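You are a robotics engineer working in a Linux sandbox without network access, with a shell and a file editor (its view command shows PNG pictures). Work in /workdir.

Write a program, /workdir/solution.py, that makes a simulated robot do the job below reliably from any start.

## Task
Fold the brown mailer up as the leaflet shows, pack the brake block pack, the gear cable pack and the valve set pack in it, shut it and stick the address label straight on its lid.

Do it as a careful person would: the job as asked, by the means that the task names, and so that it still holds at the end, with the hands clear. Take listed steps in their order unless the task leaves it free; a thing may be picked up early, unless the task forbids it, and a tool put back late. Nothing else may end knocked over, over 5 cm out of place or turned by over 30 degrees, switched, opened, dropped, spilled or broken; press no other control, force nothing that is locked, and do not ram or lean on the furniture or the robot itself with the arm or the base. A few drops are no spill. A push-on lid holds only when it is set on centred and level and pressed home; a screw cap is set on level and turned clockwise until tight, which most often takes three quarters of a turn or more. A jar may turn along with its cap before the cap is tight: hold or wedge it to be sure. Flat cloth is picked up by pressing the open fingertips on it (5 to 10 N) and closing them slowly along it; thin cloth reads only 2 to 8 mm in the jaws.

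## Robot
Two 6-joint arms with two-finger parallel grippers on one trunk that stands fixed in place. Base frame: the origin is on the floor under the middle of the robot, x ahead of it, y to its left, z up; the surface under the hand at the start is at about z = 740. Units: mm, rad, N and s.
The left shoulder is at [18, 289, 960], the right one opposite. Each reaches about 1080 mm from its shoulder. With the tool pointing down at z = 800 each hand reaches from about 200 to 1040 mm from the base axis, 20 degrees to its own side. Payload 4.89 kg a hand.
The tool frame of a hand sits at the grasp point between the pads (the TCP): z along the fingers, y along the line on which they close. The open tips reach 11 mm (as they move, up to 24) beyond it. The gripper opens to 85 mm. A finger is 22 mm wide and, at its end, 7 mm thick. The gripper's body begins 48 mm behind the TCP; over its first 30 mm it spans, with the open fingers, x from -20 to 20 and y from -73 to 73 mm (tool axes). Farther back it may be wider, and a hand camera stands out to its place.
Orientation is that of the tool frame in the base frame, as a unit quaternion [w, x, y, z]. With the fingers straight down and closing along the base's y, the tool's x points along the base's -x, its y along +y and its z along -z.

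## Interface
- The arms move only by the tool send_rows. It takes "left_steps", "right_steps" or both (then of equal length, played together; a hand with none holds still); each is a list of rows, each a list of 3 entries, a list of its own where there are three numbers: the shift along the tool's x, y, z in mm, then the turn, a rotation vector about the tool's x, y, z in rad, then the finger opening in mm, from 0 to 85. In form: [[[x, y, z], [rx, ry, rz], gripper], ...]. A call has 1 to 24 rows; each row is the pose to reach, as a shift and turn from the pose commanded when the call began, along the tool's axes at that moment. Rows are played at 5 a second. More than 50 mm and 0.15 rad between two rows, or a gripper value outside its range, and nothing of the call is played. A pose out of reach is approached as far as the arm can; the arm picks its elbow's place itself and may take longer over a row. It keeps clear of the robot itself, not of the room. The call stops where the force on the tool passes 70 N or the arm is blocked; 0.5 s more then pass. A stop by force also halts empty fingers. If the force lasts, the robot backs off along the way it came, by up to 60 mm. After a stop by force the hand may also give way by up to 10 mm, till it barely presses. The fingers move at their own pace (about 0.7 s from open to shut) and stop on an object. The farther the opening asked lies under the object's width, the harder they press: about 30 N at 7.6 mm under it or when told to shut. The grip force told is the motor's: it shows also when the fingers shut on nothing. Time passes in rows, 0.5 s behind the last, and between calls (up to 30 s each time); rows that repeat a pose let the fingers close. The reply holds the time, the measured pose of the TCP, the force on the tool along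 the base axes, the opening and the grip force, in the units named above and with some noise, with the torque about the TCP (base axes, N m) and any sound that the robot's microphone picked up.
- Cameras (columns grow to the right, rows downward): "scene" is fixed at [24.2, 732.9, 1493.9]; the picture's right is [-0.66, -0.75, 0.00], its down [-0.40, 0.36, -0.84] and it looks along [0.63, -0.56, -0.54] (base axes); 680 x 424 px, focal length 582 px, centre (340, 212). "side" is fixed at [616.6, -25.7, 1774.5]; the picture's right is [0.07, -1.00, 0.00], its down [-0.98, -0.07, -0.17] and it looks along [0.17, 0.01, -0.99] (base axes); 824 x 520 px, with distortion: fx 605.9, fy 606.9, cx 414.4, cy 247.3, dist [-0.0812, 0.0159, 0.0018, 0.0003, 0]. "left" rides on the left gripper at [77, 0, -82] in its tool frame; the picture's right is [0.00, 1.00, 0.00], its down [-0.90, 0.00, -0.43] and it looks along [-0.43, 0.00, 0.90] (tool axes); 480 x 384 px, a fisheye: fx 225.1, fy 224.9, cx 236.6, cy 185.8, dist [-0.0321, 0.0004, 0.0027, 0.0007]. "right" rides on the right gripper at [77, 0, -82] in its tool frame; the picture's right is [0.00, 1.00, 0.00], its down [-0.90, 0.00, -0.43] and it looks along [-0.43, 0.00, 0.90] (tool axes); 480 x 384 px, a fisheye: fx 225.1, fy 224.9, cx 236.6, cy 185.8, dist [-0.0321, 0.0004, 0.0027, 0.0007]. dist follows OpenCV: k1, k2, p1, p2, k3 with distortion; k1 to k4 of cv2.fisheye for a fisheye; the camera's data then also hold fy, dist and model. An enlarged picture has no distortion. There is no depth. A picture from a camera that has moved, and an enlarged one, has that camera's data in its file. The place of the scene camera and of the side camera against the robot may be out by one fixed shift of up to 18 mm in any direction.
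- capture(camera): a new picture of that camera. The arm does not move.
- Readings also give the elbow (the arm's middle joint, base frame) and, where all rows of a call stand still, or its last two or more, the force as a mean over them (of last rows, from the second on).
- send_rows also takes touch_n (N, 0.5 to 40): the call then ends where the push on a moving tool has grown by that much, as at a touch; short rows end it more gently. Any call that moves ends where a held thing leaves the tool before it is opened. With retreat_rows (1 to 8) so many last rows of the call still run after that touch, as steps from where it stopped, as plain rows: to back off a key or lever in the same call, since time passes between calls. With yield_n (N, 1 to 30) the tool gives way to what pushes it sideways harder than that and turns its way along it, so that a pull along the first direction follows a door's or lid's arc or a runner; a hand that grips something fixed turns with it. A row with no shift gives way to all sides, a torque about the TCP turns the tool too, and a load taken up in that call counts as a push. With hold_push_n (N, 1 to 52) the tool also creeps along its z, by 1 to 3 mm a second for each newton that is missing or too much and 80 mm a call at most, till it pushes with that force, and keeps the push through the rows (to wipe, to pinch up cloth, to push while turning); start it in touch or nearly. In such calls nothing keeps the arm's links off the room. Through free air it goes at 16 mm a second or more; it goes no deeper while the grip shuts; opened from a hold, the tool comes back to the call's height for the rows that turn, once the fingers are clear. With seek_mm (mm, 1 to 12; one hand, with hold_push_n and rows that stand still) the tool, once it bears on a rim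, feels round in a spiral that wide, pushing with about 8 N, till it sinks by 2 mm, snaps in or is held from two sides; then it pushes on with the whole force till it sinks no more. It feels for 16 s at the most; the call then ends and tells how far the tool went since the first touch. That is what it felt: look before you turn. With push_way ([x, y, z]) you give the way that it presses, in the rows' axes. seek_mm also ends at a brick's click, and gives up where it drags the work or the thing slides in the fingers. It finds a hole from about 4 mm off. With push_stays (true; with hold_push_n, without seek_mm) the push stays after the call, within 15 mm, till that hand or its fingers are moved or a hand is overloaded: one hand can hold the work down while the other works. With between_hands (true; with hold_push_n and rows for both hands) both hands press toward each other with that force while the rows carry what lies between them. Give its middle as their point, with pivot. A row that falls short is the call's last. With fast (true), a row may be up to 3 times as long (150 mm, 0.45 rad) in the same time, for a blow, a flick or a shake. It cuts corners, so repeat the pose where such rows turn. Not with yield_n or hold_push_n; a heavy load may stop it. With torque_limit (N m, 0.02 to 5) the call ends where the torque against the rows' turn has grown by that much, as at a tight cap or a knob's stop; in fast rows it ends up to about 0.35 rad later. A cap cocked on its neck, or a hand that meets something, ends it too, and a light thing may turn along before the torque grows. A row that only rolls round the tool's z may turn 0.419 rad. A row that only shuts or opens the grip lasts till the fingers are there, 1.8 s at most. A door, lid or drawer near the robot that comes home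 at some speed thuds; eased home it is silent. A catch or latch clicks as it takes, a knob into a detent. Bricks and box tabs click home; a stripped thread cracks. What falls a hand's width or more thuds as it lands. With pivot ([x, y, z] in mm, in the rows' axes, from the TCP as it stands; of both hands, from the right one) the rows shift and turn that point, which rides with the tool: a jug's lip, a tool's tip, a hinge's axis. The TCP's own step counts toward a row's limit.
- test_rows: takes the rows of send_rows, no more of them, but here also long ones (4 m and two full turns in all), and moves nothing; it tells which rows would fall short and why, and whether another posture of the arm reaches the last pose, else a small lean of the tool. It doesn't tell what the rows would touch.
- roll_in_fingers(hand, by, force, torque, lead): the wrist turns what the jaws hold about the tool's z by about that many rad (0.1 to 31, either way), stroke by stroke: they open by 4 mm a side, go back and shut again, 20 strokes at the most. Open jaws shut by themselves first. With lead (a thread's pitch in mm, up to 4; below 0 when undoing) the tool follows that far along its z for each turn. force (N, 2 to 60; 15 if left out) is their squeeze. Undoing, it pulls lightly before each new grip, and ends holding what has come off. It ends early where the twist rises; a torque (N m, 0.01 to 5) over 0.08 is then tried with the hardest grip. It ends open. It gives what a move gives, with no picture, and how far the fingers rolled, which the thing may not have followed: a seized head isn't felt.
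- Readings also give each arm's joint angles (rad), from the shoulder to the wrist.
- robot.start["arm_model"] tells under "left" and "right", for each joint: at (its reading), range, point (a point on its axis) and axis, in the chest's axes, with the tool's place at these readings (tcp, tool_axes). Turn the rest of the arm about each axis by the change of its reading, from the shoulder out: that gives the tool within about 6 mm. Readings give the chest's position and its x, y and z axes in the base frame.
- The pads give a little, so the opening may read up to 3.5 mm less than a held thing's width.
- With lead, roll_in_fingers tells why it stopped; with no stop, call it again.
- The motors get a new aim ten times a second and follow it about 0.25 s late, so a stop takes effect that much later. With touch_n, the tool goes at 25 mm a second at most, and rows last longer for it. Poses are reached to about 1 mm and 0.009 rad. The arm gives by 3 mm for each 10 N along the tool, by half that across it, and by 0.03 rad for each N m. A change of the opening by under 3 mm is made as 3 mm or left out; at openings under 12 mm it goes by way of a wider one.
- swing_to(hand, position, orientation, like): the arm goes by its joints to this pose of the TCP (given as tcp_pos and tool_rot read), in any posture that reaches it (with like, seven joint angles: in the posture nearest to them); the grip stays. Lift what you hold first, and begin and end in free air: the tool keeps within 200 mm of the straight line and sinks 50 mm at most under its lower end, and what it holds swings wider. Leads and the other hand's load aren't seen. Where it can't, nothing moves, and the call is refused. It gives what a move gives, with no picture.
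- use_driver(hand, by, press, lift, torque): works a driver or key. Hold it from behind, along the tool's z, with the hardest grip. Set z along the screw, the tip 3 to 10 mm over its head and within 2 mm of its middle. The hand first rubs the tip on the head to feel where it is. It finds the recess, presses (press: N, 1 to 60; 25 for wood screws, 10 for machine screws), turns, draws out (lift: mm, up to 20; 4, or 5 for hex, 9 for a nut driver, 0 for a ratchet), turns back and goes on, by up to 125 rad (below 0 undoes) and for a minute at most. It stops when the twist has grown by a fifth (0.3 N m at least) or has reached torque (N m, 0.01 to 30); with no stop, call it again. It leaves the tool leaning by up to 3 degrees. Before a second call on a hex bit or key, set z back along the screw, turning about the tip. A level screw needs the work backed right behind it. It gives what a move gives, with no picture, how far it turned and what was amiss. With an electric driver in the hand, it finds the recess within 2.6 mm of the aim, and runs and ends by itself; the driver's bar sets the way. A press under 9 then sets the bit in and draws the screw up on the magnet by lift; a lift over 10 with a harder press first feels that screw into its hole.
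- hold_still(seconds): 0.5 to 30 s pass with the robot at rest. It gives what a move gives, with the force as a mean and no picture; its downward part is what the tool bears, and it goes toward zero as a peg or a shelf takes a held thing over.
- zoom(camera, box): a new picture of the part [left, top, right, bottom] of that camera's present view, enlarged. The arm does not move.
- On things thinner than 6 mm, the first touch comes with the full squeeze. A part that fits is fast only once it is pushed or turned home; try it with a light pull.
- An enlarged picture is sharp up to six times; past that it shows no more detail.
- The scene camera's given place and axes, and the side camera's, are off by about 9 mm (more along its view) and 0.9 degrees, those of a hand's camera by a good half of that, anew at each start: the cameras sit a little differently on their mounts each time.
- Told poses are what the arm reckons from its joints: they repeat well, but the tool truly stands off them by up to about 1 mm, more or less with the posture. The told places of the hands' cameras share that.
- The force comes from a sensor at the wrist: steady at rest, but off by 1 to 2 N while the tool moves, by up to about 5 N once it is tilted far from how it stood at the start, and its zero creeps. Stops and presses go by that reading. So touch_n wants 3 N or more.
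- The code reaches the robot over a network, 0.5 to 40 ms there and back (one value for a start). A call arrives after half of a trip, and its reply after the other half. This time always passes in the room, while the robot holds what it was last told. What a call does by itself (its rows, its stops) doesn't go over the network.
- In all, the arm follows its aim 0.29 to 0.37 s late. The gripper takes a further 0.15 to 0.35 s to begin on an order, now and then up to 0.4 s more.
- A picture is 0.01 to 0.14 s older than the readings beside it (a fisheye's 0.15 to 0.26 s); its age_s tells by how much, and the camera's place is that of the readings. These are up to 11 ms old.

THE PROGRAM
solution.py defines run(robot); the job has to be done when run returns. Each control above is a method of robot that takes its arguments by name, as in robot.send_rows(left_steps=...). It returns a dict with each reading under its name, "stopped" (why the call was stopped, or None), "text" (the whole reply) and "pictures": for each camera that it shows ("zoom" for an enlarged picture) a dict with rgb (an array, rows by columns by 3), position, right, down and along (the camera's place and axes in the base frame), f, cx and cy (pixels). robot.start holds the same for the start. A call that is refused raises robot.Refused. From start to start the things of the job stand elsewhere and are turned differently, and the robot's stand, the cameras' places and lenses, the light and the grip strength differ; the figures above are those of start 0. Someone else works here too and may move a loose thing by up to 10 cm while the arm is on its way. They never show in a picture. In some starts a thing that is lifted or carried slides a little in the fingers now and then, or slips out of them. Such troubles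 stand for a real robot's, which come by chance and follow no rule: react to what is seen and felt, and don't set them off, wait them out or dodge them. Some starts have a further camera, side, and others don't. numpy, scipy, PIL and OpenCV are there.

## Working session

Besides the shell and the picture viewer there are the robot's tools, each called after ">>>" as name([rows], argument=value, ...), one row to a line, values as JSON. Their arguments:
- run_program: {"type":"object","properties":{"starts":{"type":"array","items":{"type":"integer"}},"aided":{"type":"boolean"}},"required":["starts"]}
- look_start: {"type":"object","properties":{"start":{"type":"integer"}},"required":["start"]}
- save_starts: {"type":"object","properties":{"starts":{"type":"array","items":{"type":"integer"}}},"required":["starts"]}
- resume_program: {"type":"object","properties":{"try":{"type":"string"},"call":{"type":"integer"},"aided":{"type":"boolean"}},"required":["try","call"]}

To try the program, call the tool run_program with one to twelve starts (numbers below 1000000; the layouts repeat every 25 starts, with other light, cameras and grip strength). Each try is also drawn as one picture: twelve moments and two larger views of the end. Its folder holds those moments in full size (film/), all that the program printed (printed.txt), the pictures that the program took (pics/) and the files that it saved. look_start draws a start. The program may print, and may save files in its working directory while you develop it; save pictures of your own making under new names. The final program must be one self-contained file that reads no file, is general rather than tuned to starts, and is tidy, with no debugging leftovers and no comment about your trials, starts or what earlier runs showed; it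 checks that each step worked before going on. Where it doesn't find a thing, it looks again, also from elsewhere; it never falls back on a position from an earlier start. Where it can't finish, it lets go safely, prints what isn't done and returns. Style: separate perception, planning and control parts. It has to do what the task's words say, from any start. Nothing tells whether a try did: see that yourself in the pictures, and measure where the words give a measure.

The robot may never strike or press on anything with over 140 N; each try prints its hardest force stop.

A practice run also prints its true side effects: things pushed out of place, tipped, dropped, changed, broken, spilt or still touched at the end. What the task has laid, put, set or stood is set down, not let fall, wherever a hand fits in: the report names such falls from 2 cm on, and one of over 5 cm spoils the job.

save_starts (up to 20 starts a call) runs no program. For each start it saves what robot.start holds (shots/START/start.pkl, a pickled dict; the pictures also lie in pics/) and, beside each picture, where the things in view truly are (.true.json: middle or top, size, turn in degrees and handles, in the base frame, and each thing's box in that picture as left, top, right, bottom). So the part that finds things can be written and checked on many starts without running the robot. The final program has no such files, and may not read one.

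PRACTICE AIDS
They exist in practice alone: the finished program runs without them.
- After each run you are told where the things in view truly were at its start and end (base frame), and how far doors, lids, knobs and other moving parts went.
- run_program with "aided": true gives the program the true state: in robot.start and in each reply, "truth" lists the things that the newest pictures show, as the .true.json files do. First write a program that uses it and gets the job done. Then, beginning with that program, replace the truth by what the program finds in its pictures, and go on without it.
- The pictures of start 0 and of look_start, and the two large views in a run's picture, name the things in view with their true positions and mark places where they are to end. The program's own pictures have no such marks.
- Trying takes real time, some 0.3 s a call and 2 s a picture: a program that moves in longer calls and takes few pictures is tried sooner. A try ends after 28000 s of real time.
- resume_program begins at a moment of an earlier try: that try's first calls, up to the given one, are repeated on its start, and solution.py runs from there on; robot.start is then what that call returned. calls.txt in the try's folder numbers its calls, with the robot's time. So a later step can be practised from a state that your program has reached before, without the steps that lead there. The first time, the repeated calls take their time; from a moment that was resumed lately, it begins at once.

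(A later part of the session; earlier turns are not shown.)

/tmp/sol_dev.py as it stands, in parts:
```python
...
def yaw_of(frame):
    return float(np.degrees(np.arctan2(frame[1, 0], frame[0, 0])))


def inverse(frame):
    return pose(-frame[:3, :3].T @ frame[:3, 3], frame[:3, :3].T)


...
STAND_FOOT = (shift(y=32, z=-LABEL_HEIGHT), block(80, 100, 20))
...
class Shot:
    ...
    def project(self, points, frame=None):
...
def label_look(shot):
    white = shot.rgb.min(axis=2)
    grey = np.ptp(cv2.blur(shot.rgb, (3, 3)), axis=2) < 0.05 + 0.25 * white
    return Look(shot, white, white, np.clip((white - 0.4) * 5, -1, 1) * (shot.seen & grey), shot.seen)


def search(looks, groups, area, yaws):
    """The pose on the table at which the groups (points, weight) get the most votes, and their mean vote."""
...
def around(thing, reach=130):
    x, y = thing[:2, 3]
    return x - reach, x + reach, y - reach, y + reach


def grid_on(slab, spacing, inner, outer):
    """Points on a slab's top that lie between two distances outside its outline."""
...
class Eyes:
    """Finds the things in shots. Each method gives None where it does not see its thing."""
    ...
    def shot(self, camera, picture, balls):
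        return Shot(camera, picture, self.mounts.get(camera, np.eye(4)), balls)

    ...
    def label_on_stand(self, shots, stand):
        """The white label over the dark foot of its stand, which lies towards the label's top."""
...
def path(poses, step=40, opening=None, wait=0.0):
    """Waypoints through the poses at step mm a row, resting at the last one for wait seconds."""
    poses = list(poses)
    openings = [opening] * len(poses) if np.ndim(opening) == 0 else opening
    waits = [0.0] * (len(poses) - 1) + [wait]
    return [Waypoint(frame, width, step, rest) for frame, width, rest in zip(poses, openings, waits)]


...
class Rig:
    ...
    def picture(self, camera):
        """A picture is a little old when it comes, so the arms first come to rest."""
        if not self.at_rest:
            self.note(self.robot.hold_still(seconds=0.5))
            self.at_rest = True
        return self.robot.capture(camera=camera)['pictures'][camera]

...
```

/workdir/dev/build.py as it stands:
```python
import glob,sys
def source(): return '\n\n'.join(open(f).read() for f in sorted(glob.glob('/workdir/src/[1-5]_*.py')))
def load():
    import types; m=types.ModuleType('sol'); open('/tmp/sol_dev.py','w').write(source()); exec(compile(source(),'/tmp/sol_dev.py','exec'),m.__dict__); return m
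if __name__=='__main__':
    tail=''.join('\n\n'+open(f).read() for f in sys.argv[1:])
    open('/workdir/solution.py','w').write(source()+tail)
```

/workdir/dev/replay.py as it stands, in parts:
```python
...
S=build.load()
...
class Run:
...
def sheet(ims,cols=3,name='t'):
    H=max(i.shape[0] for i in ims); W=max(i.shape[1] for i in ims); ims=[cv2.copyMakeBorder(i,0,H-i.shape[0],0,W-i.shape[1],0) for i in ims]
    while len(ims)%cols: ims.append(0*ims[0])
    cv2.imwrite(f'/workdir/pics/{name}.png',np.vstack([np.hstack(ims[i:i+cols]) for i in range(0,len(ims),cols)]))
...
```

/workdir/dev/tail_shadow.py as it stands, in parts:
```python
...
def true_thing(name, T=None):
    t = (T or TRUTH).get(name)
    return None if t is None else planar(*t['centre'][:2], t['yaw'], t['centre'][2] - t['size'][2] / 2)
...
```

```bash
cd /workdir; cat src/5_job.py
```

```text
# ======================================================================================
# The job: its steps, each checked and tried again if need be
# ======================================================================================

TRIES = 4
CRUISE_HEIGHT = 260
SHUTTING = (SHUT, {'lid': 70, 'tuck': 90}, {'lid': 48, 'tuck': 70})


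def both(name, angle):
    return {f'{side} {name}': angle for side in HANDS}


def uprighting(side):
    """The right side is closed first, and from then on it holds the long walls."""
    return plan_uprighting() if side == 'right' else []


class Job:
    """Keeps what is known of the things, and does the steps of the job."""

    def __init__(self, robot):
        self.rig = Rig(robot)
        self.eyes = Eyes()
        self.room = None
        self.mailer, self.folds = None, {}
        self.station = None
        self.packs = {}
        self.label = None
        self.carried = None

    def steps(self):
        """The steps in the order of the leaflet, each with its name."""
        return [('find the things', self.survey),
                ('bring the mailer to the edge of the table', self.bring_to_edge),
                ('fold the front wall', self.fold_front_wall),
                ('fold the back wall', self.fold_back_wall),
                ('fold the ears', self.fold_ears),
                ('fold the side walls', self.fold_side_walls),
                ('put the packs in', self.pack_all),
                ('fold the wings and the tuck', self.fold_lid),
                ('shut the lid', self.shut_lid),
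                ('stick the label on', self.stick_label)]

    # ---- Looking

    def shots(self, cameras=HANDS):
        pictures = {camera: self.rig.picture(camera) for camera in cameras}
        return [self.eyes.shot(camera, picture, self.rig.balls()) for camera, picture in pictures.items()]

    def stance(self):
        """A frame near the mailer, square to the robot, in which the places to look from are given."""
        x, y = (720, 0) if self.mailer is None else self.mailer[:2, 3]
        return planar(np.clip(x, 620, 760), np.clip(y, -120, 120), -90, TABLE)

    def home(self, hand):
        return path([self.stance() @ for_hand(hand, HOME)], opening=0)

    def rise(self, hand, height):
        """The hand's way up to a height: back along its own axis until it is over the walls, then straight up."""
        back = drawn_back(self.rig.aim[hand], 100)
        back = back if self.rig.reaches(hand, back) else self.rig.aim[hand]
        return path([back, raised(back, max(0, TABLE + height - back[2, 3]))])

    def go_home(self, hands=HANDS):
        """The hands rise, then go to the sides of the mailer. Neither may be under or round anything."""
        self.rig.move({hand: self.rise(hand, 170) + self.home(hand) for hand in hands})

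    def views(self, hands=HANDS):
        """Shots from one lookout after the other, for as long as they are asked for."""
        for lookout, hand in product(LOOKOUTS, hands):
            self.rig.move({hand: path([self.stance() @ for_hand(hand, lookout)])})
            shots = self.shots([hand])
            self.rig.move({hand: self.home(hand)})
            yield shots

    def find(self, what, detect, shots, hands=HANDS):
        """What detect finds in the shots, or else in further ones from elsewhere."""
        found = detect(shots)
        if found is None:
            self.go_home(hands)
            for more in self.views(hands):
                found = detect(more)
                if found is not None:
                    break
            else:
                raise Trouble(f'the {what} is not to be seen')
        return found

    def find_label(self, shots):
        """Look from close by at whatever may be the label's stand, in the shots or else in further ones."""
        for more in chain([shots], self.views(['left'])):
            for stand in self.eyes.stands(more):
                view = planar(stand[0, 3] - 32, stand[1, 3], -90, TABLE + LABEL_HEIGHT + 15) @ LABEL_VIEW
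                if self.rig.reaches('left', drawn_back(view, CRUISE_HEIGHT)) and self.rig.reaches('left', view):
                    self.cruise('left', view, 0)
                    label = self.eyes.label_on_stand(self.shots(['left']), stand)
                    if label is not None:
                        return label
            self.go_home(['left'])
        raise Trouble('the label is not to be seen')

    def look(self, guesses=(), hands=HANDS):
        """Measure the mailer's pose and folds. guesses are changes that its folds may have undergone."""
        loose = dict.fromkeys(springy(self.folds), 4)
        loose.update({name: 15 for guess in guesses for name in guess})
        guesses = [{**self.folds, **guess, 'base': 0} for guess in (*guesses, {})]
        # While the back wall is bent only a little, the lid may lie flat and hold the base up.
        guesses += [{**folds, 'base': folds['back wall']} for folds in guesses if 10 < folds.get('back wall', 0) < 60]
        self.mailer, self.folds = self.find(
            'mailer', lambda shots: self.eyes.mailer(shots, self.mailer, guesses, loose), self.shots(hands), hands)

    def survey(self):
        """Find all the things, calibrate the hands' cameras on the flat mailer and feel for the table's edge."""
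        start = [self.eyes.shot(camera, self.rig.robot.start['pictures'][camera], self.rig.balls())
                 for camera in (*HANDS, 'scene')]
        for _ in range(TRIES):
            self.mailer = self.find('mailer', self.eyes.flat_mailer, start)
            self.go_home()
            start = self.shots()
            shots = start + [shot for more in self.views() for shot in more]
            mailer = self.eyes.calibrate(shots, self.find('mailer', self.eyes.flat_mailer, start))
            if mailer is not None:
                break
        else:
            raise Trouble('the views of the mailer do not agree')
        self.mailer = mailer
        for pack in PACKS:
            self.packs[pack] = self.find(pack.name, lambda some: self.eyes.pack(some, pack), shots)
        self.label = self.find_label(shots)
        self.go_home(['left'])
        left, right = (self.feel_edge(hand) for hand in HANDS)
        yaw = np.degrees(np.arctan2(*(right - left)[1::-1]))
        self.room = Room(planar(np.interp(0, [right[1], left[1]], [right[0], left[0]]), 0, yaw, TABLE))
        self.rig.table_front = min(left[0], right[0])
        self.eyes.wood = table_face(self.room.edge)

    def feel_edge(self, hand):
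        """A point on the table's front edge, beside the mailer."""
        points = solid_points(mailer_solids(self.mailer, {}))
        front = points[points[:, 0] < points[:, 0].min() + 110, 1]
        y = max(front.max() + 45, 150) if hand == 'left' else min(front.min() - 45, -150)

        def probe(x, z):
            return tool((x, y, TABLE + z), attitude(0, 0, 180))

        for x in points[:, 0].min() - np.array([60, 130, 200]):
            x = min(x, 620)
            self.rig.move({hand: path([probe(x, 130), probe(x, 30)])})
            if not self.rig.feel(hand, probe(x, -12)) and self.rig.feel(hand, probe(x + 260, -12)):
                edge = self.rig.measured(hand)[0, 3] + 11
                self.rig.move({hand: path([probe(edge - 40, -12), probe(edge - 40, 130)]) + self.home(hand)})
                return np.array([edge, y])
            self.rig.move({hand: path([raised(self.rig.aim[hand], 130)])})
        raise Trouble('the edge of the table is not to be felt')

    # ---- Moving the mailer and shoving packs

    def handy(self, stations, erected):
        """Those stations at which the arms have reach to spare, or else all of them."""
        far = [(hand, shift(y=14) @ frame) for hand, frames in farthest_poses(erected).items() for frame in frames]
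        return [station for station in stations
                if all(self.rig.reaches(hand, station @ frame) for hand, frame in far)] or stations

    def bring_to_edge(self):
        """Drag the flat mailer to where its front overhangs the table, first shoving packs out of its way."""
        stations = self.handy(self.room.folding_stations(), erected=False)
        route, blocking = self.room.plan(self.mailer, self.packs, self.label, stations)
        self.station = route[-1]
        for _ in range(2):
            if not blocking:
                break
            sweep = self.room.sweep(route)
            for pack in sorted(blocking, key=lambda pack: -self.room.along(self.packs[pack])):
                self.shove(pack, lambda spot: not self.room.in_the_way(
                    route, sweep, solid_points([(spot, pack.slab)]), 28))
            self.go_home()
            self.look()
            route, blocking = self.room.plan(self.mailer, self.packs, self.label, [self.station])
        for goal in route[1:-1]:
            self.drag(goal, lambda: self.room.length(self.mailer, goal) < 25)
        self.seat(exactly=True)

    def seated(self, exactly):
        """Whether the mailer is at its station: exactly so where its sides are to overhang as planned."""
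        sides = np.array([(-142, -55, 0), (142, -55, 0)])
        along, depth, _ = np.abs(apply(inverse(self.station) @ self.mailer, sides) - sides).max(axis=0)
        return along < 20 and depth < (6 if exactly else 16)

    def seat(self, exactly=False):
        """Bring the mailer to its station, if it is not there and its lid is not in the way."""
        if self.folds.get('front wall', 0) < 60:
            self.drag(self.station, lambda: self.seated(exactly))
            return
        for _ in range(TRIES):
            if self.seated(exactly) or self.folds.get('lid', 0) > 35:
                return
            self.slide()
        raise Trouble('the mailer does not stay where it is put')

    def drag(self, goal, arrived):
        """Drag the flat mailer with two fingertips."""
        for _ in range(4 * TRIES):
            if arrived():
                return
            for paths in plan_strokes(self.room.stroke(self.mailer, goal, self.folds)):
                self.rig.move(paths)
            self.mailer = self.room.leg(self.mailer, goal, [min(1, 110 / self.room.length(self.mailer, goal))])[0]
            self.go_home()
            self.look()
        raise Trouble('the mailer does not follow the fingers')

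    def slide(self):
        """Slide the mailer to its station by its front wall."""
        here, there = self.mailer @ front_pinch(self.folds), self.station @ front_pinch(OPEN_BOX)
        self.rig.move({'right': path([drawn_back(here, 190), here @ shift(z=-35)], opening=44)})
        if not self.rig.feel('right', here):
            self.rig.grip('right', 0)
            if self.rig.width('right') > 1:
                self.rig.move({'right': path([there], 15, wait=0.4)})
                self.mailer = self.station
            self.rig.grip('right', 44)
        self.go_home()
        self.look()

    def cruise(self, hand, target, opening):
        """Go to a pose from above, passing over the open lid."""
        here = self.rig.aim[hand]
        if np.linalg.norm((target - here)[:2, 3]) > 30:
            height = CRUISE_HEIGHT if self.folds.get('back wall', 0) > 10 > self.folds.get('lid', 0) else 130
            self.rig.move({hand: self.rise(hand, height) + path([drawn_back(target, height), target], opening=opening)})
        else:
            self.rig.move({hand: path([target], opening=opening)})

    def free_for_hand(self, pack, frame, opening):
        """Whether the right hand reaches a pose at the pack, and can come down to it clear of the other things."""
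        card = solid_points(mailer_solids(self.mailer, self.folds))[::3]
        card = card[card[:, 2] > TABLE + 12]
        others = [solid_points([(place, other.slab)]) for other, place in self.packs.items() if other is not pack]
        way = [frame, *(drawn_back(raised(frame, 70), height) for height in span(100, CRUISE_HEIGHT, 40))]
        return (all(hand_gap(frame, opening, points) > -6 for points in others)
                and all(hand_gap(place, opening, card) > 8 for place in way)
                and all(self.rig.reaches('right', place) for place in (way[0], way[1], way[-1])))

    def sight(self, pack):
        """Look for a pack from where the right hand is. Tells whether it lies where it was thought to."""
        before, shots = self.packs[pack], self.shots(['right'])
        found = self.eyes.pack(shots, pack, around(before))
        self.packs[pack] = found if found is not None else self.find(
            pack.name, lambda some: self.eyes.pack(some, pack), shots)
        return found is not None and any(np.less(apart(before, end), (20, 12)).all() for end in grips(found))

    def shove(self, pack, suits):
        """Drag a pack with the fingertips until it lies at a place that suits. Tells whether it does."""
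        for _ in range(2 * TRIES):
            start = self.packs[pack]
            if suits(start):
                return True
            press = next((frame for frame in shoving_poses(pack, start) if self.free_for_hand(pack, frame, 0)), None)
            if press is None:
                break
            self.cruise('right', raised(press, 70), 0)
            if not self.sight(pack):
                continue
            flat = [solid for solid in mailer_solids(self.mailer, self.folds) if solid[0][2, 2] > 0.99]
            start, press = self.packs[pack], shift(*(self.packs[pack] - start)[:3, 3]) @ press
            spot = self.room.parking(pack, self.packs, flat, suits)
            if spot is None:
                break
            way = (spot - start)[:3, 3]
            way *= min(1 + 12 / np.linalg.norm(way), 70 / np.linalg.norm(way))
            self.rig.move({'right': path([raised(press, 20)])})
            idle = self.rig.lift_force('right')
            if self.rig.feel('right', raised(press, -5)):
                self.rig.bear_down('right', 9, idle)
                end = shift(*way * OVERDRAG) @ self.rig.aim['right']
                self.rig.move({'right': path([end], 10, wait=0.4)})
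                self.packs[pack] = shift(*way) @ start
            self.rig.move({'right': path([raised(self.rig.aim['right'], 75)], 20)})
            self.sight(pack)
        return False

    # ---- Folding

    def play(self, hand, waypoints, side='right'):
        """Run a path that is given in the mailer's frame, mirrored if it is for the left side."""
        waypoints = [point._replace(pose=for_hand(side, point.pose)) for point in waypoints]
        self.rig.move({hand: placed(self.mailer, waypoints)})

    def confirm(self, hand):
        """Look once more, with this hand's camera, just before the mailer is worked on."""
        before = self.mailer
        self.look(hands=[hand])
        distance, angle = apart(before, self.mailer)
        if distance > 10 or angle > 4:
            raise Trouble('the mailer has moved')

    def hold(self, hold, side='right'):
        """Press the mailer on the table with the hand from the other side."""
        hand, spot = OTHER[side], self.mailer @ for_hand(side, hold.pose)
        self.rig.move({hand: path([raised(spot, 130), raised(spot, 70)], opening=hold.opening)})
        idle = self.rig.lift_force(hand)
        if not self.rig.feel(hand, raised(spot, -6)) or self.rig.measured(hand)[2, 3] > spot[2, 3] + 8:
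            raise Trouble('the mailer is not under the fingers')
        self.rig.bear_down(hand, hold.force, idle)

    def let_go(self):
        """Set down what is carried, and take both hands off whatever they are at and out of the way."""
        if self.carried is not None and self.holds(self.carried):
            here = self.rig.aim['right']
            self.rig.feel('right', raised(here, TABLE + 24 - here[2, 3]))
            self.rig.grip('right', self.carried.width + 8)
        self.carried = None
        pinching = [hand for hand in HANDS if self.rig.opening[hand] == 0 and self.rig.width(hand) > 1]
        for hand in pinching:
            self.rig.grip(hand, self.rig.width(hand) + 25)
        self.rig.move({hand: path([self.rig.aim[hand] @ shift(z=-70)], 15) for hand in HANDS
                       if self.rig.aim[hand][2, 3] < TABLE + 200 or hand in pinching})
        self.go_home()

    def attempt(self, action, *arguments):
        """Do an action, and take the hands clear however it went."""
        try:
            action(*arguments)
            self.go_home()
        except Trouble as trouble:
            print(f'Starting a step over: {trouble}')
            self.let_go()

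    def work(self, action, outcomes, wanted, exactly=False, sure=lambda: True):
        """Do an action on the mailer until the wanted folds are seen to lie in their ranges, and sure agrees.

        outcomes are the changes of its folds that the action may bring, the intended one first.
        """
        def amiss():
            off = [name for name, (low, high) in wanted.items() if not low <= self.folds.get(name, 0) <= high]
            return off or ([] if sure() else list(wanted))

        for tries in range(TRIES):
            if not amiss():
                return
            self.seat(exactly or tries > 0)
            self.attempt(action)
            self.look(outcomes)
        for name in amiss():
            raise Trouble(f'the {name} does not hold as it should; it stands at {self.folds.get(name, 0):.0f} degrees')

    def held(self, hold, plan, side='right'):
        """An action: one hand holds the mailer down while the other runs the path that plan gives."""
        def action():
            self.hold(hold, side)
            self.confirm(side)
            self.play(side, plan(), side)
        return action

    def fold_front_wall(self):
        self.work(self.held(BACK_WALL_HOLD, plan_back_crease),
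                  [{'back wall': 27}], {'back wall': (18, 50)}, exactly=True)
        self.work(self.held(FLAT_HOLD, plan_front_wall),
                  [{'front wall': 94, **both('front ear', -42)}, {'front wall': 68}, {'front wall': 40}],
                  {'front wall': (80, 110)}, exactly=True)

    def fold_back_wall(self):
        def from_rest(hold, plan):
            return self.held(hold, lambda: plan(self.folds['back wall']))

        self.work(from_rest(BASE_HOLD, plan_back_lift), [{'back wall': 41}], {'back wall': (34, 170)})
        self.work(from_rest(SIDE_HOLD, plan_back_wall),
                  [{'back wall': 90, 'lid': 0, **both('back ear', -30)}, {'back wall': 142}, {'back wall': 65}],
                  {'back wall': (82, 170)})
        self.work(from_rest(SIDE_HOLD, plan_back_freeing), [{'back wall': 90, 'lid': 0}], {'back wall': (76, 108)})

    def fold_ears(self):
        for side in ('right', 'left'):
            self.fold_ear_pair(side)

    def fold_ear_pair(self, side):
        ears = {end: f'{side} {end} ear' for end in ('back', 'front')}

        def plan():
            return [point for end, ear in ears.items() if self.folds[ear] < 60
                    for point in plan_ear(end, self.folds[f'{end} wall'], self.folds[ear])]

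        self.work(self.held(INSIDE_HOLD, plan, side),
                  [dict.fromkeys(ears.values(), 82), *({ear: 82} for ear in ears.values())],
                  dict.fromkeys(ears.values(), (60, 110)))

    def fold_side_walls(self):
        for side in ('right', 'left'):
            self.crease_side(side)
            self.close_side(side)

    def crease_side(self, side):
        outer = f'{side} outer wall'
        waypoints = uprighting(side) + plan_side_crease()
        self.work(self.held(FIRM_INSIDE_HOLD, lambda: waypoints, side),
                  [{outer: 30, 'front wall': 90, 'back wall': 90}], {outer: (22, 60)}, exactly=True)

    def close_side(self, side):
        """Roll a side over its ears, until its tabs are heard to click into the base."""
        outer, top, inner = (f'{side} {name}' for name in ('outer wall', 'wall top', 'inner wall'))

        def plan():
            if self.folds.get(top, 0) + self.folds.get(inner, 0) < 35:
                return plan_side_wall(self.folds[outer])
            return uprighting(side) + plan_side_retake(self.folds[outer])

        def latched():
            return 'click' in self.rig.heard

        def close():
            self.held(FIRM_INSIDE_HOLD, plan, side)()
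            for reach in (96, 99, 102):
                self.play(side, plan_tabs(reach), side)
                if latched():
                    break
            self.play(side, plan_side_press(), side)

        closed = {outer: 90, top: 87, inner: 93, f'{side} front ear': 90, f'{side} back ear': 90}
        self.rig.heard = ''
        self.work(close, [closed, {outer: 50, top: 37, inner: 65}, {outer: 41, top: 48, inner: 22}, {outer: 46}],
                  {outer: (82, 98)}, sure=latched)
        self.folds.update({**closed, 'front wall': 90, 'back wall': 89.5})

    # ---- Packing

    def grip_for(self, pack, frame):
        """The pack's pose as seen from an end from which the hand can take it, or None."""
        return next((end for end in grips(frame)
                     if self.free_for_hand(pack, end @ pack_grip(pack), pack.width + 18)), None)

    def pick(self, pack):
        """Take a pack from the table. Gives the pose at which it lay."""
        for _ in range(2 * TRIES):
            if not self.shove(pack, lambda spot: self.grip_for(pack, spot) is not None):
                break
            self.cruise('right', raised(self.grip_for(pack, self.packs[pack]) @ pack_grip(pack), 60), pack.width + 18)
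            end = self.grip_for(pack, self.packs[pack]) if self.sight(pack) else None
            if end is None:
                continue
            grip = end @ pack_grip(pack)
            self.rig.move({'right': path([raised(grip, 25)], 20)})
            if not self.rig.feel('right', grip):
                self.rig.grip('right', pack.width - 8)
                if self.holds(pack):
                    self.carried = pack
                    return end
                self.rig.grip('right', pack.width + 18)
            self.rig.move({'right': path([raised(grip, 60)], 20)})
        raise Trouble(f'the {pack.name} is not to be gripped')

    def holds(self, pack):
        return self.rig.squeeze('right') > 5 and abs(self.rig.width('right') - pack.width) < 5

    def put_in(self, pack):
        """Take a pack from the table and set it down in its place in the box."""
        def carry(frames, step):
            waypoints = path([self.mailer @ frame @ pack_grip(pack) for frame in frames], step)
            self.rig.move({'right': waypoints}, still_held=lambda: self.holds(pack))
            if not self.holds(pack):
                raise Trouble(f'the {pack.name} has slipped out')

        carry(plan_carry(pack, inverse(self.mailer) @ self.pick(pack)), 30)
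        self.look(hands=['left'])
        above, inside = above_slot(pack), pack_in_box(pack)
        carry([above, blend(above, inside, 0.6)], 12)
        self.rig.feel('right', self.mailer @ inside @ pack_grip(pack))
        self.rig.grip('right', pack.width + 5)
        self.carried = None
        self.play('right', path([above @ pack_grip(pack)], 15))

    def is_in(self, pack):
        """Whether the pack is seen to lie in the box."""
        self.play('right', path([BOX_VIEW]))
        frame = self.eyes.pack(self.shots(['right']), pack, around(self.mailer, 90), CARD)
        self.go_home(['right'])
        if frame is None:
            return False
        x, y, _ = np.abs(solid_points([(inverse(self.mailer) @ frame, pack.slab)])).max(axis=0)
        return x < 88 and y < 58

    def pack_all(self):
        """Slide the box back onto the table and put the packs in, fetching again one that is lost on the way."""
        self.station = self.handy(self.room.packing_stations(self.packs, self.label), erected=True)[0]
        for pack in PACKS:
            for _ in range(TRIES):
                self.seat()
                self.attempt(self.put_in, pack)
                self.look()
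                if self.is_in(pack):
                    del self.packs[pack]
                    break
                self.packs[pack] = self.find(pack.name, lambda some: self.eyes.pack(some, pack), self.shots())
            else:
                raise Trouble(f'the {pack.name} is not in the box')

    # ---- Shutting

    def fold_lid(self):
        """Stand the lid upright, and fold its wings and its tuck."""
        def upright():
            self.play('right', path([raised(WALL_PINCH, 90), raised(WALL_PINCH, 30)], opening=40))
            self.confirm('left')
            self.play('right', path([WALL_PINCH], 10) + path([WALL_PINCH], opening=0, wait=FINGER_TIME))
            self.play('left', plan_lid_uprighting(self.folds['lid']) + plan_lid_release())
            self.play('right', path([WALL_PINCH], opening=40, wait=FINGER_TIME) + path([raised(WALL_PINCH, 70)]))

        def wing(side):
            def action():
                self.play(OTHER[side], plan_lid_pinch(self.folds['lid']), side)
                self.confirm(side)
                self.play(side, plan_wing(), side)
                self.play(OTHER[side], plan_lid_release(), side)
            return action

        self.work(upright, [{'lid': 0}], {'lid': (-10, 12)})
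        for side in ('right', 'left'):
            name = f'{side} wing'
            self.work(wing(side), [{name: 91}, {name: 50}], {name: (80, 110)})
        self.work(self.held(RIM_HOLD, lambda: plan_tuck(self.folds['lid'])),
                  [{'lid': 20, 'tuck': 46}, {'tuck': 46}], {'lid': (8, 45), 'tuck': (32, 90)})

    def shut_lid(self):
        self.work(self.held(RIM_HOLD, lambda: plan_shutting(self.folds['lid'], self.folds['tuck'])),
                  SHUTTING, {'lid': (78, 98)})
        self.folds.update(SHUT)

    # ---- Labelling

    def take_label(self):
        """Peel the label off its stand, once it is seen to lie still there."""
        for _ in range(TRIES):
            before = self.label
            self.cruise('left', before @ LABEL_VIEW, 0)
            shots = self.shots(['left'])
            found = self.eyes.label_on_stand(shots, before @ STAND_FOOT[0])
            self.label = found if found is not None else self.find_label(shots)
            if apart(before, self.label)[0] < 25:
                self.rig.move({'left': placed(self.label, plan_label_nip() + plan_label_peel())})
                return
        raise Trouble('the label does not stay where it is seen')

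    def present_label(self):
        """Bring the label over the lid. Gives how far it sits askew in the jaws, or None if it is not in them."""
        self.rig.move({'left': path([raised(self.mailer @ LABEL_SPOT @ laying(LABEL_DROOP), 50)], 30)})
        self.look(hands=['right'])
        spot = raised(self.mailer @ LABEL_SPOT, 14)
        self.rig.move({'left': path([spot @ laying(LABEL_DROOP)], 15), 'right': path([self.mailer @ LID_VIEW])})
        label = self.eyes.label_near(self.shots(['right']), spot @ DROOPING, IN_JAWS)
        if label is None:
            return None
        askew = inverse(spot @ DROOPING) @ label
        return planar(*askew[:2, 3], yaw_of(askew))

    def stick_label(self):
        """Lay the label on the lid with the left hand, and press it down with the right one."""
        for _ in range(TRIES):
            self.take_label()
            askew = self.present_label()
            if askew is not None:
                break
            self.go_home()
        else:
            raise Trouble('the label is not to be gripped')
        spot = self.mailer @ LABEL_SPOT
        jaws = spot @ inverse(askew)
        self.rig.move({'left': placed(jaws, plan_laying())})
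        self.rig.move({'right': placed(spot, plan_far_half())})
        self.rig.move({'left': placed(jaws, plan_label_opening())})
        if self.rig.width('left') < 10:
            raise Trouble('the jaws do not let the label go')
        self.rig.move({'left': placed(jaws, plan_label_release())})
        self.rig.move({'right': placed(spot, plan_near_half())})
        self.go_home()
        self.look(SHUTTING)
        self.shut_lid()
        label = self.eyes.label_near(self.shots(), self.mailer @ LABEL_SPOT, ON_TABLE)
        if label is None or abs(yaw_of(inverse(self.mailer) @ label)) > 8:
            raise Trouble('the label is not seen to lie straight on the lid')


def run(robot):
    """Do the steps one by one. Where one cannot be finished, say what is left and take the hands clear."""
    job = Job(robot)
    steps = job.steps()
    for index, (_, step) in enumerate(steps):
        try:
            step()
        except (Trouble, robot.Refused) as trouble:
            print(f'Stopped: {trouble}. Not done: {", ".join(name for name, _ in steps[index:])}.')
            try:
                job.let_go()
            except (Trouble, robot.Refused) as more:
                print(f'The hands could not be taken clear: {more}.')
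            return
    print('The mailer is folded, packed, shut and labelled.')
```

```bash
cd /workdir; cat src/1_geometry.py; cat dev/t18.py; ls runs | tail -60
```

```text
"""Fold a flat mailer up, put three packs in it, shut it and stick a label on its lid.

The file has five parts: geometry, perception, planning, control and the job.
Lengths are in mm and angles in degrees, except for the arms' joint angles (rad).
A pose is a 4 x 4 matrix. The mailer's frame has its origin on the table under the middle
of its base, x towards its right side, y towards its lid and z up. "Folds" is a dict of
crease angles, each named after the panel that it turns; a missing one lies flat.
"""
import re
from collections import namedtuple
from itertools import chain, combinations, product, repeat

import cv2
import numpy as np
from scipy.spatial.transform import Rotation


class Trouble(Exception):
    """A step did not go as it should."""


# ======================================================================================
# Geometry: poses, the things of the job and the robot's body
# ======================================================================================

TABLE = 740.0
HANDS = ('left', 'right')
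OTHER = {'left': 'right', 'right': 'left'}
DOWN = np.array([0.0, 0.0, -1.0])


def unit(vector):
    return np.asarray(vector, float) / np.linalg.norm(vector)


def sin_cos(angle):
    return np.sin(np.radians(angle)), np.cos(np.radians(angle))


def span(first, last, step):
    """Even steps from first to last, none longer than step."""
    return np.linspace(first, last, int(abs(last - first) / step) + 2)


def pose(point, rotation=np.eye(3)):
    matrix = np.eye(4)
    matrix[:3, :3], matrix[:3, 3] = rotation, point
    return matrix


def shift(x=0.0, y=0.0, z=0.0):
    return pose((x, y, z))


def turn(axis, angle, about=(0, 0, 0)):
    rotation = cv2.Rodrigues(unit(axis) * np.radians(angle))[0]
    return pose(about - rotation @ about, rotation)


def planar(x, y, yaw, z=0.0):
    sin, cos = sin_cos(yaw)
    return pose((x, y, z), [[cos, -sin, 0], [sin, cos, 0], [0, 0, 1]])


def yaw_of(frame):
    return float(np.degrees(np.arctan2(frame[1, 0], frame[0, 0])))


def inverse(frame):
    return pose(-frame[:3, :3].T @ frame[:3, 3], frame[:3, :3].T)


def apply(frame, points):
    return np.asarray(points, float) @ frame[:3, :3].T + frame[:3, 3]


def raised(frame, height):
    return shift(z=height) @ frame


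def twist(a, b):
    """The rotation vector (rad, in a's axes) that turns pose a like pose b."""
    return Rotation.from_matrix(a[:3, :3].T @ b[:3, :3]).as_rotvec()


def apart(a, b):
    """The distance and the angle between two poses."""
    return np.linalg.norm(a[:3, 3] - b[:3, 3]), np.degrees(np.linalg.norm(twist(a, b)))


def blend(a, b, part):
    return pose(a[:3, 3] + part * (b[:3, 3] - a[:3, 3]), a[:3, :3] @ cv2.Rodrigues(part * twist(a, b))[0])


def axes(z, x):
    """The rotation with this z axis whose x axis is nearest to x."""
    z = unit(z)
    x = unit(x - z * (z @ x))
    return np.column_stack([x, np.cross(z, x), z])


def rectangle(left, right, near, far):
    return [(left, near), (right, near), (right, far), (left, far)]


class Slab:
    """A flat solid: a convex, counter-clockwise outline from z = 0 to its thickness."""

    def __init__(self, corners, thickness):
        self.corners = np.array(corners, float)
        self.thickness = thickness
        self.sides = np.roll(self.corners, -1, axis=0) - self.corners
        rim = np.vstack([np.linspace(corner, corner + side, int(np.linalg.norm(side) / 5) + 1, endpoint=False)
                         for corner, side in zip(self.corners, self.sides)])
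        self.rims = np.stack([np.column_stack([rim, np.full(len(rim), z)]) for z in (0, thickness)])

    def distance(self, points):
        """How far points lie outside the outline, seen along z; below zero inside it."""
        offsets = np.asarray(points, float)[..., None, :2] - self.corners
        parts = np.clip((offsets * self.sides).sum(-1) / (self.sides ** 2).sum(-1), 0, 1)
        distance = np.linalg.norm(offsets - parts[..., None] * self.sides, axis=-1).min(-1)
        inside = (self.sides[:, 0] * offsets[..., 1] >= self.sides[:, 1] * offsets[..., 0]).all(-1)
        return np.where(inside, -distance, distance)


def block(length, width, height):
    return Slab(rectangle(-length / 2, length / 2, -width / 2, width / 2), height)


CARD = 3.0
Panel = namedtuple('Panel', 'parent hinge axis slab')


def lay_out_panels():
    """The panels of the flat mailer, each after its parent. The base may rock on its back crease."""
    def panel(parent, hinge, axis, corners):
        return Panel(parent, (*hinge, CARD / 2), axis, Slab(corners, CARD))

    panels = {
        'base': panel(None, (0, 54), (-1, 0, 0), rectangle(-93.4, 93.4, -54, 54)),
        'front wall': panel('base', (0, -54), (-1, 0, 0), rectangle(-91, 91, -113, -54)),
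        'back wall': panel('base', (0, 54), (1, 0, 0), rectangle(-91, 91, 54, 112.8)),
        'lid': panel('back wall', (0, 112.8), (1, 0, 0), rectangle(-83, 83, 112.8, 217.5)),
        'tuck': panel('lid', (0, 217.5), (1, 0, 0), [(-77.8, 217.5), (77.8, 217.5), (77.8, 250), (72, 264),
                                                     (58, 270.3), (-58, 270.3), (-72, 264), (-77.8, 250)]),
    }
    ear = [(90, 57.5), (140, 57.5), (140, 95.5), (116, 109), (90, 111.5)]
    right_half = (
        ('back ear', 'back wall', 90, ear),
        ('front ear', 'front wall', 90, [(x, -y) for x, y in reversed(ear)]),
        ('outer wall', 'base', 93.4, rectangle(93.4, 152.3, -55.5, 55.5)),
        ('wall top', 'outer wall', 152.3, rectangle(152.3, 159.1, -51.5, 51.5)),
        ('inner wall', 'wall top', 159.1, [(159.1, -51.5), (216.8, -48.3), (216.8, 48.3), (159.1, 51.5)]),
        ('wing', 'lid', 82.2, [(82.2, 115), (97, 118.5), (109, 127), (120, 140), (132.3, 161), (132.3, 194),
                               (82.2, 211)]),
    )
    for (side, sign), (name, parent, crease, corners) in product((('right', 1), ('left', -1)), right_half):
        parent = parent if parent in panels else f'{side} {parent}'
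        corners = [(sign * x, y) for x, y in corners][::sign]
        panels[f'{side} {name}'] = panel(parent, (sign * crease, 0), (0, -sign, 0), corners)
    return panels


PANELS = lay_out_panels()


def panel_frames(folds):
    """For each panel, the pose that takes it from the flat mailer to the folded one."""
    frames = {None: np.eye(4)}
    for name, panel in PANELS.items():
        frames[name] = frames[panel.parent] @ turn(panel.axis, folds.get(name, 0), panel.hinge)
    return frames


def springy(folds):
    """The creases that have been bent, or stand up, and that no closed side wall holds."""
    bent = {name for name, angle in folds.items() if abs(angle) > 10 and name != 'base'}
    bent |= {'lid'} if 'back wall' in bent else set()
    closed = [side for side in HANDS if folds.get(f'{side} outer wall', 0) > 80]
    held = {name for name in bent for side in closed if name.startswith(side) and 'wing' not in name}
    return sorted(bent - held - ({'front wall', 'back wall'} if closed else set()))


def mailer_solids(mailer, folds):
    frames = panel_frames(folds)
    return [(mailer @ frames[name], panel.slab) for name, panel in PANELS.items()]


def solid_points(solids):
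    return np.vstack([apply(frame, slab.rims.reshape(-1, 3)) for frame, slab in solids])


class Pack(namedtuple('Pack', 'name length width height hue')):
    """A pack's frame lies on the table under its middle, with x along its length."""

    @property
    def slab(self):
        return block(self.length, self.width, self.height)


PACKS = (Pack('brake block pack', 78, 42, 18, hue=350),
         Pack('gear cable pack', 75, 52, 16, hue=222),
         Pack('valve set pack', 60, 36, 17, hue=50))

# The label's frame lies in its middle, with y towards the top of its print. On its stand,
# the lower end of the label is free.
LABEL = block(50, 76, 0.1)
LABEL_HEIGHT = 60.0
BARCODE = Slab(rectangle(-16, 16, -31, -16), 0)
STAND_FOOT = (shift(y=32, z=-LABEL_HEIGHT), block(80, 100, 20))


def table_face(edge):
    """The front face of the table's top, as solids, from a frame on its edge."""
    return [(edge @ shift(z=-28), block(1000, 4, 28))]


def tip_length(opening):
    """How far the fingertips stand out beyond the tool's origin."""
    return float(np.interp(opening, [0, 20, 40, 60, 85], [24, 23.6, 21.8, 18.5, 11]))


def finger_points(opening, finger):
    """Points along the edges of one finger (+1 or -1 along the tool's y), in the tool's frame."""
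    pad = [(x, y, z) for x in (-11, 11) for y in (0, 7) for z in (0, -37.5)]
    link = [(x, y, z) for x in (-7.5, 7.5) for y, z in ((6, -6.5), (11, -6.5), (13, -12), (13, -42))]
    points = np.vstack([np.linspace(a, b, 24) for part in (pad, link) for a, b in combinations(part, 2)])
    return (points + (0, opening / 2, tip_length(opening))) * (1, finger, 1)


def hand_balls(opening):
    """Balls (x, y, z, radius) that cover a hand, in the tool's frame."""
    half, tip = opening / 2, tip_length(opening)
    finger = [(half + 5, tip - depth, 13) for depth in (6, 18, 30)]
    finger += [(half + 9, tip - 46, 20), (half + 24, tip - 48, 18), (half / 2 + 38, tip / 2 - 50, 18),
               (half / 4 + 55, -65 - half / 2, 19), (half / 2 + 10, -52, 24), (26, -82, 29)]
    balls = [(0, sign * y, z, radius) for y, z, radius in finger for sign in (1, -1)]
    balls += [(0, 0, z, 44) for z in (-120, -150, -180)] + [(-40, 0, -105, 30), (84, 0, -102, 28)]
    return np.array(balls, float)


class Arm:
    """The kinematics of one arm, from the model that the robot tells."""

    MOVING = [0, 1, 3, 4, 5, 6]

    def __init__(self, start, hand):
        model = start['arm_model'][hand]
        chest = pose(start['chest position'], np.array(start['chest axes']).T)
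        self.zero = np.array(model['at'])[self.MOVING]
        self.limits = np.array(model['range'])[self.MOVING]
        self.points = apply(chest, np.array(model['point'])[self.MOVING])
        self.axes = np.array([unit(chest[:3, :3] @ model['axis'][joint]) for joint in self.MOVING])
        tool_axes = np.array(model['tool_axes'])
        self.tool = chest @ pose(model['tcp'], axes(tool_axes[2], tool_axes[0]))

    def chain(self, joints):
        """The joints' points and axes, and the tool's pose."""
        frame, points, directions = np.eye(4), [], []
        for point, axis, angle in zip(self.points, self.axes, np.degrees(joints - self.zero)):
            frame = frame @ turn(axis, angle, point)
            points.append(apply(frame, point))
            directions.append(frame[:3, :3] @ axis)
        return np.array(points), np.array(directions), frame @ self.tool

    def solve(self, target, joints):
        """The joint angles near the given ones that put the tool at the target, or None."""
        for _ in range(40):
            points, directions, tool = self.chain(joints)
            error = np.concatenate([(target[:3, 3] - tool[:3, 3]) / 300, tool[:3, :3] @ twist(tool, target)])
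            if np.abs(error).max() < 1e-3:
                within = (joints > self.limits[:, 0] + 0.03) & (joints < self.limits[:, 1] - 0.03)
                return joints if within.all() else None
            jacobian = np.vstack([np.cross(directions, tool[:3, 3] - points).T / 300, directions.T])
            step = jacobian.T @ np.linalg.solve(jacobian @ jacobian.T + 1e-4 * np.eye(6), error)
            joints = joints + step * min(1, 0.3 / np.abs(step).max())
        return None

    def balls(self, joints):
        """Balls (x, y, z, radius) that cover the arm down to the hand."""
        points, directions, tool = self.chain(joints)
        _, shoulder, elbow, wrist_1, wrist_2, wrist_3 = points
        across = directions[2] * np.sign((wrist_2 - wrist_1) @ directions[2])
        onward = unit(wrist_3 - wrist_2)
        links = ((shoulder, elbow + 130 * across, 60), (elbow + 150 * across, elbow - 25 * across, 62),
                 (elbow, wrist_1, 46), (wrist_1 - 35 * across, wrist_2 + 10 * across, 46),
                 (wrist_2 - 25 * onward, wrist_3 + 10 * onward, 46),
                 (wrist_3 - 25 * tool[:3, 2], apply(tool, (0, 0, -200)), 46))
        return np.vstack([np.linspace((*a, radius), (*b, radius), 10) for a, b, radius in links])
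"""jumps of things that no hand was near"""
import pickle,glob,sys,json
sys.path.insert(0,'/workdir/dev')
from replay import *
LAY=json.load(open('/workdir/dev/layouts.json'))
for pat in sys.argv[1:]:
  for d in sorted(glob.glob(f'/workdir/runs/{pat}*')):
    try: L=pickle.load(open(d+'/log.pkl','rb'))
    except Exception: continue
    s=''; lay=LAY[str(int(d.split('start')[-1])%25)]
    N=[p.name for p in S.PACKS]+['address label','brown mailer']
    if L[0]['n']<5: L=[dict(L[0],truth={n:dict(centre=lay[n][:3]) for n in N if n in lay})]+L
    for a,b in zip(L,L[1:]):
        for n in N:
            if n not in a['truth'] or n not in b['truth']: continue
            p,q=(np.array(x['truth'][n]['centre']) for x in (a,b))
            tag=b['tag']
            if np.linalg.norm((p-q)[:2])<14: continue
            if n=='brown mailer' and (any(k in tag for k in('drag','slide')) or abs(p-q)[2]>10): continue
            if n.endswith('pack') and (tag.startswith('put_in') or tag.startswith('shove') or np.linalg.norm(q-b['truth']['brown mailer']['centre'])<90): continue
            if n=='address label' and 'label' in tag and q[2]!=800: continue
            s+=f" | {b['n']} {tag} {n[:6]} {(q-p).astype(int).tolist()}"
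    if s: print(d.split('/')[-1],s)
082_start25
082_start28
082_start31
082_start33
082_start35
082_start36
083_start61
084_start52
084_start54
084_start63
084_start64
084_start65
084_start67
085_start63
086_start66
086_start68
086_start69
086_start70
086_start71
086_start72
086_start73
086_start74
087_start66
088_start66
089_start66
090_start76
090_start82
090_start88
090_start91
090_start93
090_start95
091_start91
092_start91
093_start100
093_start102
093_start103
093_start104
093_start105
093_start106
093_start108
093_start109
094_start109
095_start109
096_start109
097_start109
098_start110
098_start111
098_start112
098_start114
098_start115
098_start117
098_start119
098_start121
098_start122
098_start123
098_start124
099_start124
100_start121
101_start121
102_start121
```

```bash
cd /workdir; export OMP_NUM_THREADS=1; cat > dev/t20.py <<'E'
"""label_on_stand on all recorded calls"""
import sys,glob,pickle,os
sys.path.insert(0,'/workdir/dev')
from replay import *
CACHE='/tmp/labelcalls.pkl'
def calls():
    if os.path.exists(CACHE): return pickle.load(open(CACHE,'rb'))
    C=[]
    for d in sorted(glob.glob('/workdir/runs/0[89]*'))+sorted(glob.glob('/workdir/runs/1*')):
        if not os.path.exists(d+'/record.pkl') or int(d.split('/')[-1][:3])<82: continue
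        run=Run(d.split('/')[-1])
        for r in run.R:
            if r['method']!='label_on_stand' or 'address label' not in r['truth']: continue
            sh=[(c,dict(m,rgb=run.pics[h]),b.astype(float)) for c,m,h,b in r['shots'] if h in run.pics]
            if sh: C.append(dict(run=d.split('/')[-1],n=r['n'],shots=sh,mounts=dict(r['mounts']),args=r['args'],truth=r['truth']))
    pickle.dump(C,open(CACHE,'wb')); return C
def setup(c):
    e=S.Eyes(); e.mounts=c['mounts']; return e,[e.shot(*s) for s in c['shots']],S.true_thing('address label',c['truth'])
if __name__=='__main__':
    C=calls(); errs=[]; t0=time.time()
    for i,c in enumerate(C):
        e,sh,T=setup(c); got=e.label_on_stand(sh,*c['args']); foot=T@S.STAND_FOOT[0]
        off=np.linalg.norm((c['args'][0]-foot)[:2,3])
        if got is None:
            if off<110: print(i,c['run'],c['n'],'NONE off',int(off))
            continue
        d=S.inverse(T)@got; v=(d[0,3],d[1,3],S.yaw_of(d)); errs.append(v)
        if np.hypot(*v[:2])>3 or abs(v[2])>2.5: print(i,c['run'],c['n'],'off',int(off),'err',np.round(v,1))
    print(len(C),len(errs),'median',np.median(errs,axis=0),'p90',np.percentile(np.abs(errs),90,axis=0),'t',(time.time()-t0)/len(C))
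E
python3 dev/t20.py
```

```text
Traceback (most recent call last):
  File "/workdir/dev/t20.py", line 22, in <module>
    e,sh,T=setup(c); got=e.label_on_stand(sh,*c['args']); foot=T@S.STAND_FOOT[0]
                         ~~~~~~~~~~~~~~~~^^^^^^^^^^^^^^^
TypeError: Eyes.label_on_stand() missing 1 required positional argument: 'stand'
```

```bash
cd /workdir; export OMP_NUM_THREADS=1; sed -i "s/C=calls(); errs/C=[c for c in calls() if c['args']]; errs/" dev/t20.py; python3 dev/t20.py
```

```text
9 084_start67 342 off 32 err [-2.5 -2.6 -0.1]
13 086_start71 385 NONE off 32
50 098_start111 34 off 0 err [-0.9 23.8  0.2]
52 098_start112 31 NONE off 15
61 098_start117 358 off 2 err [-2.4 -2.3  0.2]
71 65 median [-0.92 -0.89  0.19] p90 [2.01 2.22 0.67] t 0.26601315216279364
```

```bash
cd /workdir; export OMP_NUM_THREADS=1; cat > /tmp/v.py <<'E'
import sys; sys.path.insert(0,'/workdir/dev')
from t20 import *
C=[c for c in calls() if c['args']]
ims=[]
for i in map(int,sys.argv[1:]):
    c=C[i]; e,sh,T=setup(c); seen=[]
    old=S.fit_label
    def fl(look,frame,spread): seen.append(frame); return old(look,frame,spread)
    S.fit_label=fl; got=e.label_on_stand(sh,*c['args']); S.fit_label=old
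    L=[([(T,S.LABEL)],(0,255,0))]+[([(f,S.LABEL)],(255,0,0)) for f in seen]+([([(got,S.LABEL)],(0,0,255))] if got is not None else [])
    im=picture(sh[0],L,2); p=sh[0].project(T[:3,3])*2; x,y=int(np.clip(p[0]-200,0,560)),int(np.clip(p[1]-200,0,368))
    v=S.label_look(sh[0]).vote; v=cv2.resize(((v+1)*127).astype(np.uint8),None,fx=2,fy=2)
    ims+= [im[y:y+400,x:x+400],cv2.cvtColor(v[y:y+400,x:x+400],cv2.COLOR_GRAY2BGR)]
    print(i,[np.round([*(S.inverse(T)@f)[:2,3],S.yaw_of(S.inverse(T)@f)],1) for f in seen])
sheet(ims[::2]+ims[1::2],len(ims)//2)
E
python3 /tmp/v.py 13 50 52 61
```

```text
13 []
50 [array([-0.5, 17. , -1. ])]
52 [array([69.7,  6.8, 14. ])]
61 [array([-0.8, -2. ,  1. ])]
```

View /workdir/pics/t.png

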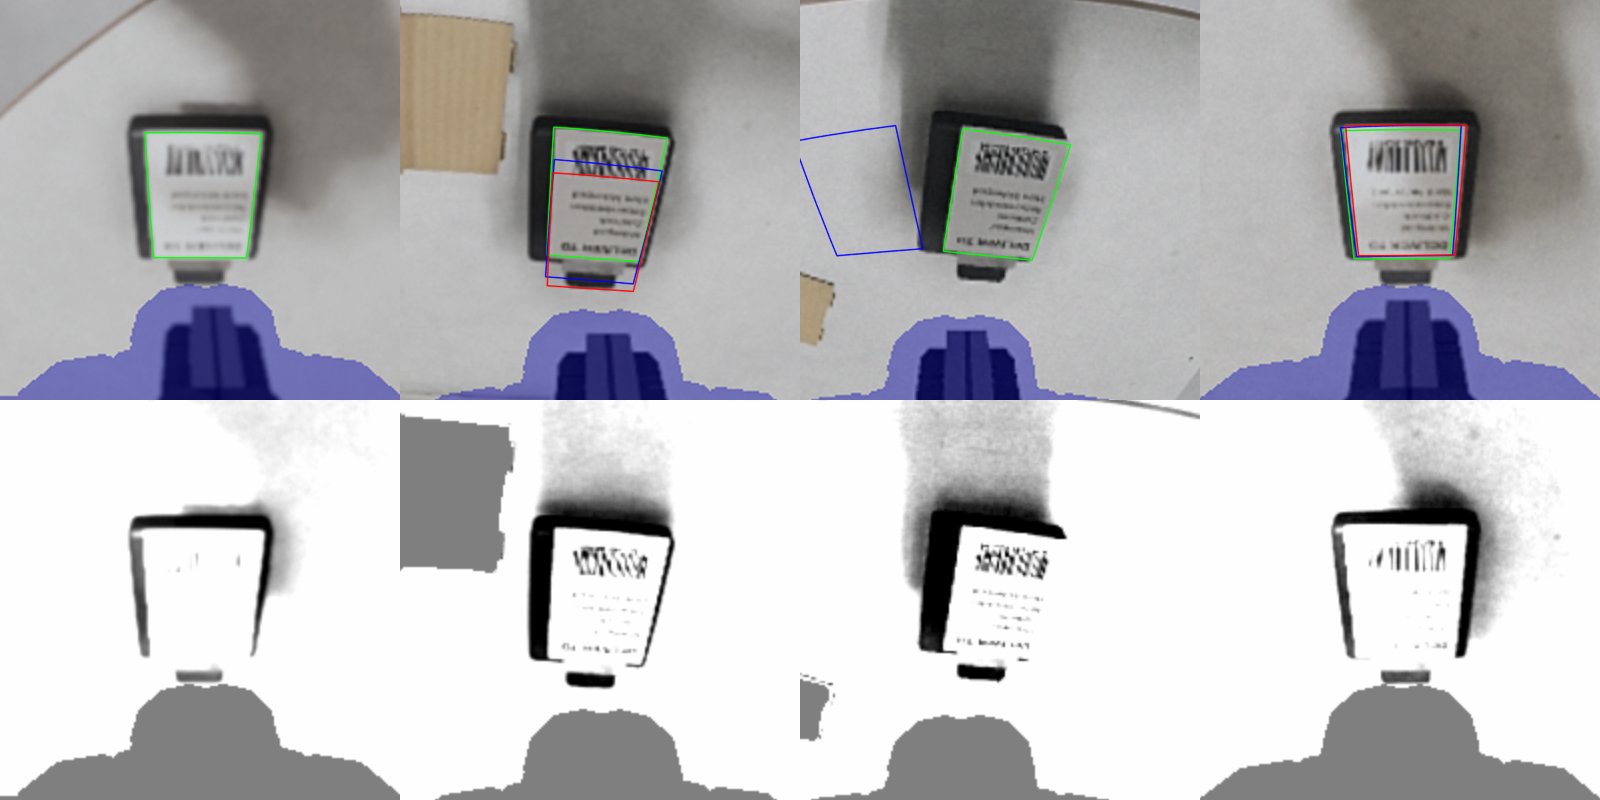

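```bash
cd /workdir; export OMP_NUM_THREADS=1; cp -r src dev/src_w13a; cat > /tmp/x.py <<'E'
import sys; sys.path.insert(0,'/workdir/dev')
from t20 import *
from itertools import product
C=[c for c in calls() if c['args']]
D=[(c,)+setup(c) for c in C]
def coarse(sh,stand,k,big,wr,wb,small=5):
    look=S.label_look(*sh)
    rel=cv2.blur(look.tone,(small,small))/(cv2.blur(look.tone,(big,big))+0.01)-1
    look=look._replace(vote=np.clip(k*rel,-1,1)*look.shot.seen)
    lift=(0,0,S.LABEL_HEIGHT)
    margin=S.grid_on(S.LABEL,3,-6,-2); margin=np.vstack([margin,[(x,-11,0) for x in range(-16,17,4)]])
    groups=[(margin[::2]+lift,1),(S.grid_on(S.BARCODE,4,-np.inf,0)+lift,-wb),(S.grid_on(S.LABEL,3,1.5,6)[::2]+lift,-wr)]
    return S.search([look],groups,S.around(stand,110),range(0,360,4))
for k,big,wr,wb in [(4,31,1,1),(6,31,1,1),(6,31,.5,1),(6,21,.5,1),(6,41,.5,1),(6,31,1,.5),(10,31,1,1)]:
    errs=[];sc=[];fs=[];t0=time.time()
    for c,e,sh,T in D:
        off=np.linalg.norm((c['args'][0]-T@S.STAND_FOOT[0])[:2,3])
        f,s=coarse(sh,c['args'][0],k,big,wr,wb); d=S.inverse(T)@f
        if off>110: fs.append(s); continue
        errs.append((d[0,3],d[1,3],S.yaw_of(d))); sc.append(s)
    errs=np.abs(errs); bad=(errs[:,:2].max(1)>8)|(errs[:,2]>10)
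    print(k,big,wr,wb,'bad',bad.sum(),np.where(bad)[0],'max',errs[~bad].max(0),'score min/med',np.round([min(sc),np.median(sc)],2),'false',np.round(fs,2),round((time.time()-t0)/len(D),2))
E
python3 /tmp/x.py
```

```text
4 31 1 1 bad 3 [44 45 51] max [3.55 5.83 5.  ] score min/med [0.48 0.62] false [0.43 0.4  0.37 0.37] 0.12
6 31 1 1 bad 1 [45] max [3.55 5.06 8.  ] score min/med [0.53 0.69] false [0.45 0.45 0.43 0.42] 0.12
6 31 0.5 1 bad 1 [26] max [3.55 5.06 7.  ] score min/med [0.55 0.71] false [0.51 0.51 0.47 0.49] 0.12
6 21 0.5 1 bad 9 [ 0  4  8 12 28 30 44 60 65] max [3.5  3.86 7.  ] score min/med [0.5  0.63] false [0.44 0.45 0.5  0.5 ] 0.12
6 41 0.5 1 bad 23 [ 0  4  7  8  9 13 18 20 21 22 26 28 30 32 34 38 43 44 45 47 48 54 60] max [3.5  3.75 6.  ] score min/med [0.56 0.68] false [0.48 0.51 0.46 0.45] 0.12
6 31 1 0.5 bad 4 [12 30 34 65] max [3.55 5.34 5.  ] score min/med [0.49 0.69] false [0.43 0.41 0.39 0.4 ] 0.12
10 31 1 1 bad 2 [19 45] max [3.5  5.34 8.  ] score min/med [0.55 0.74] false [0.46 0.47 0.45 0.45] 0.12
```

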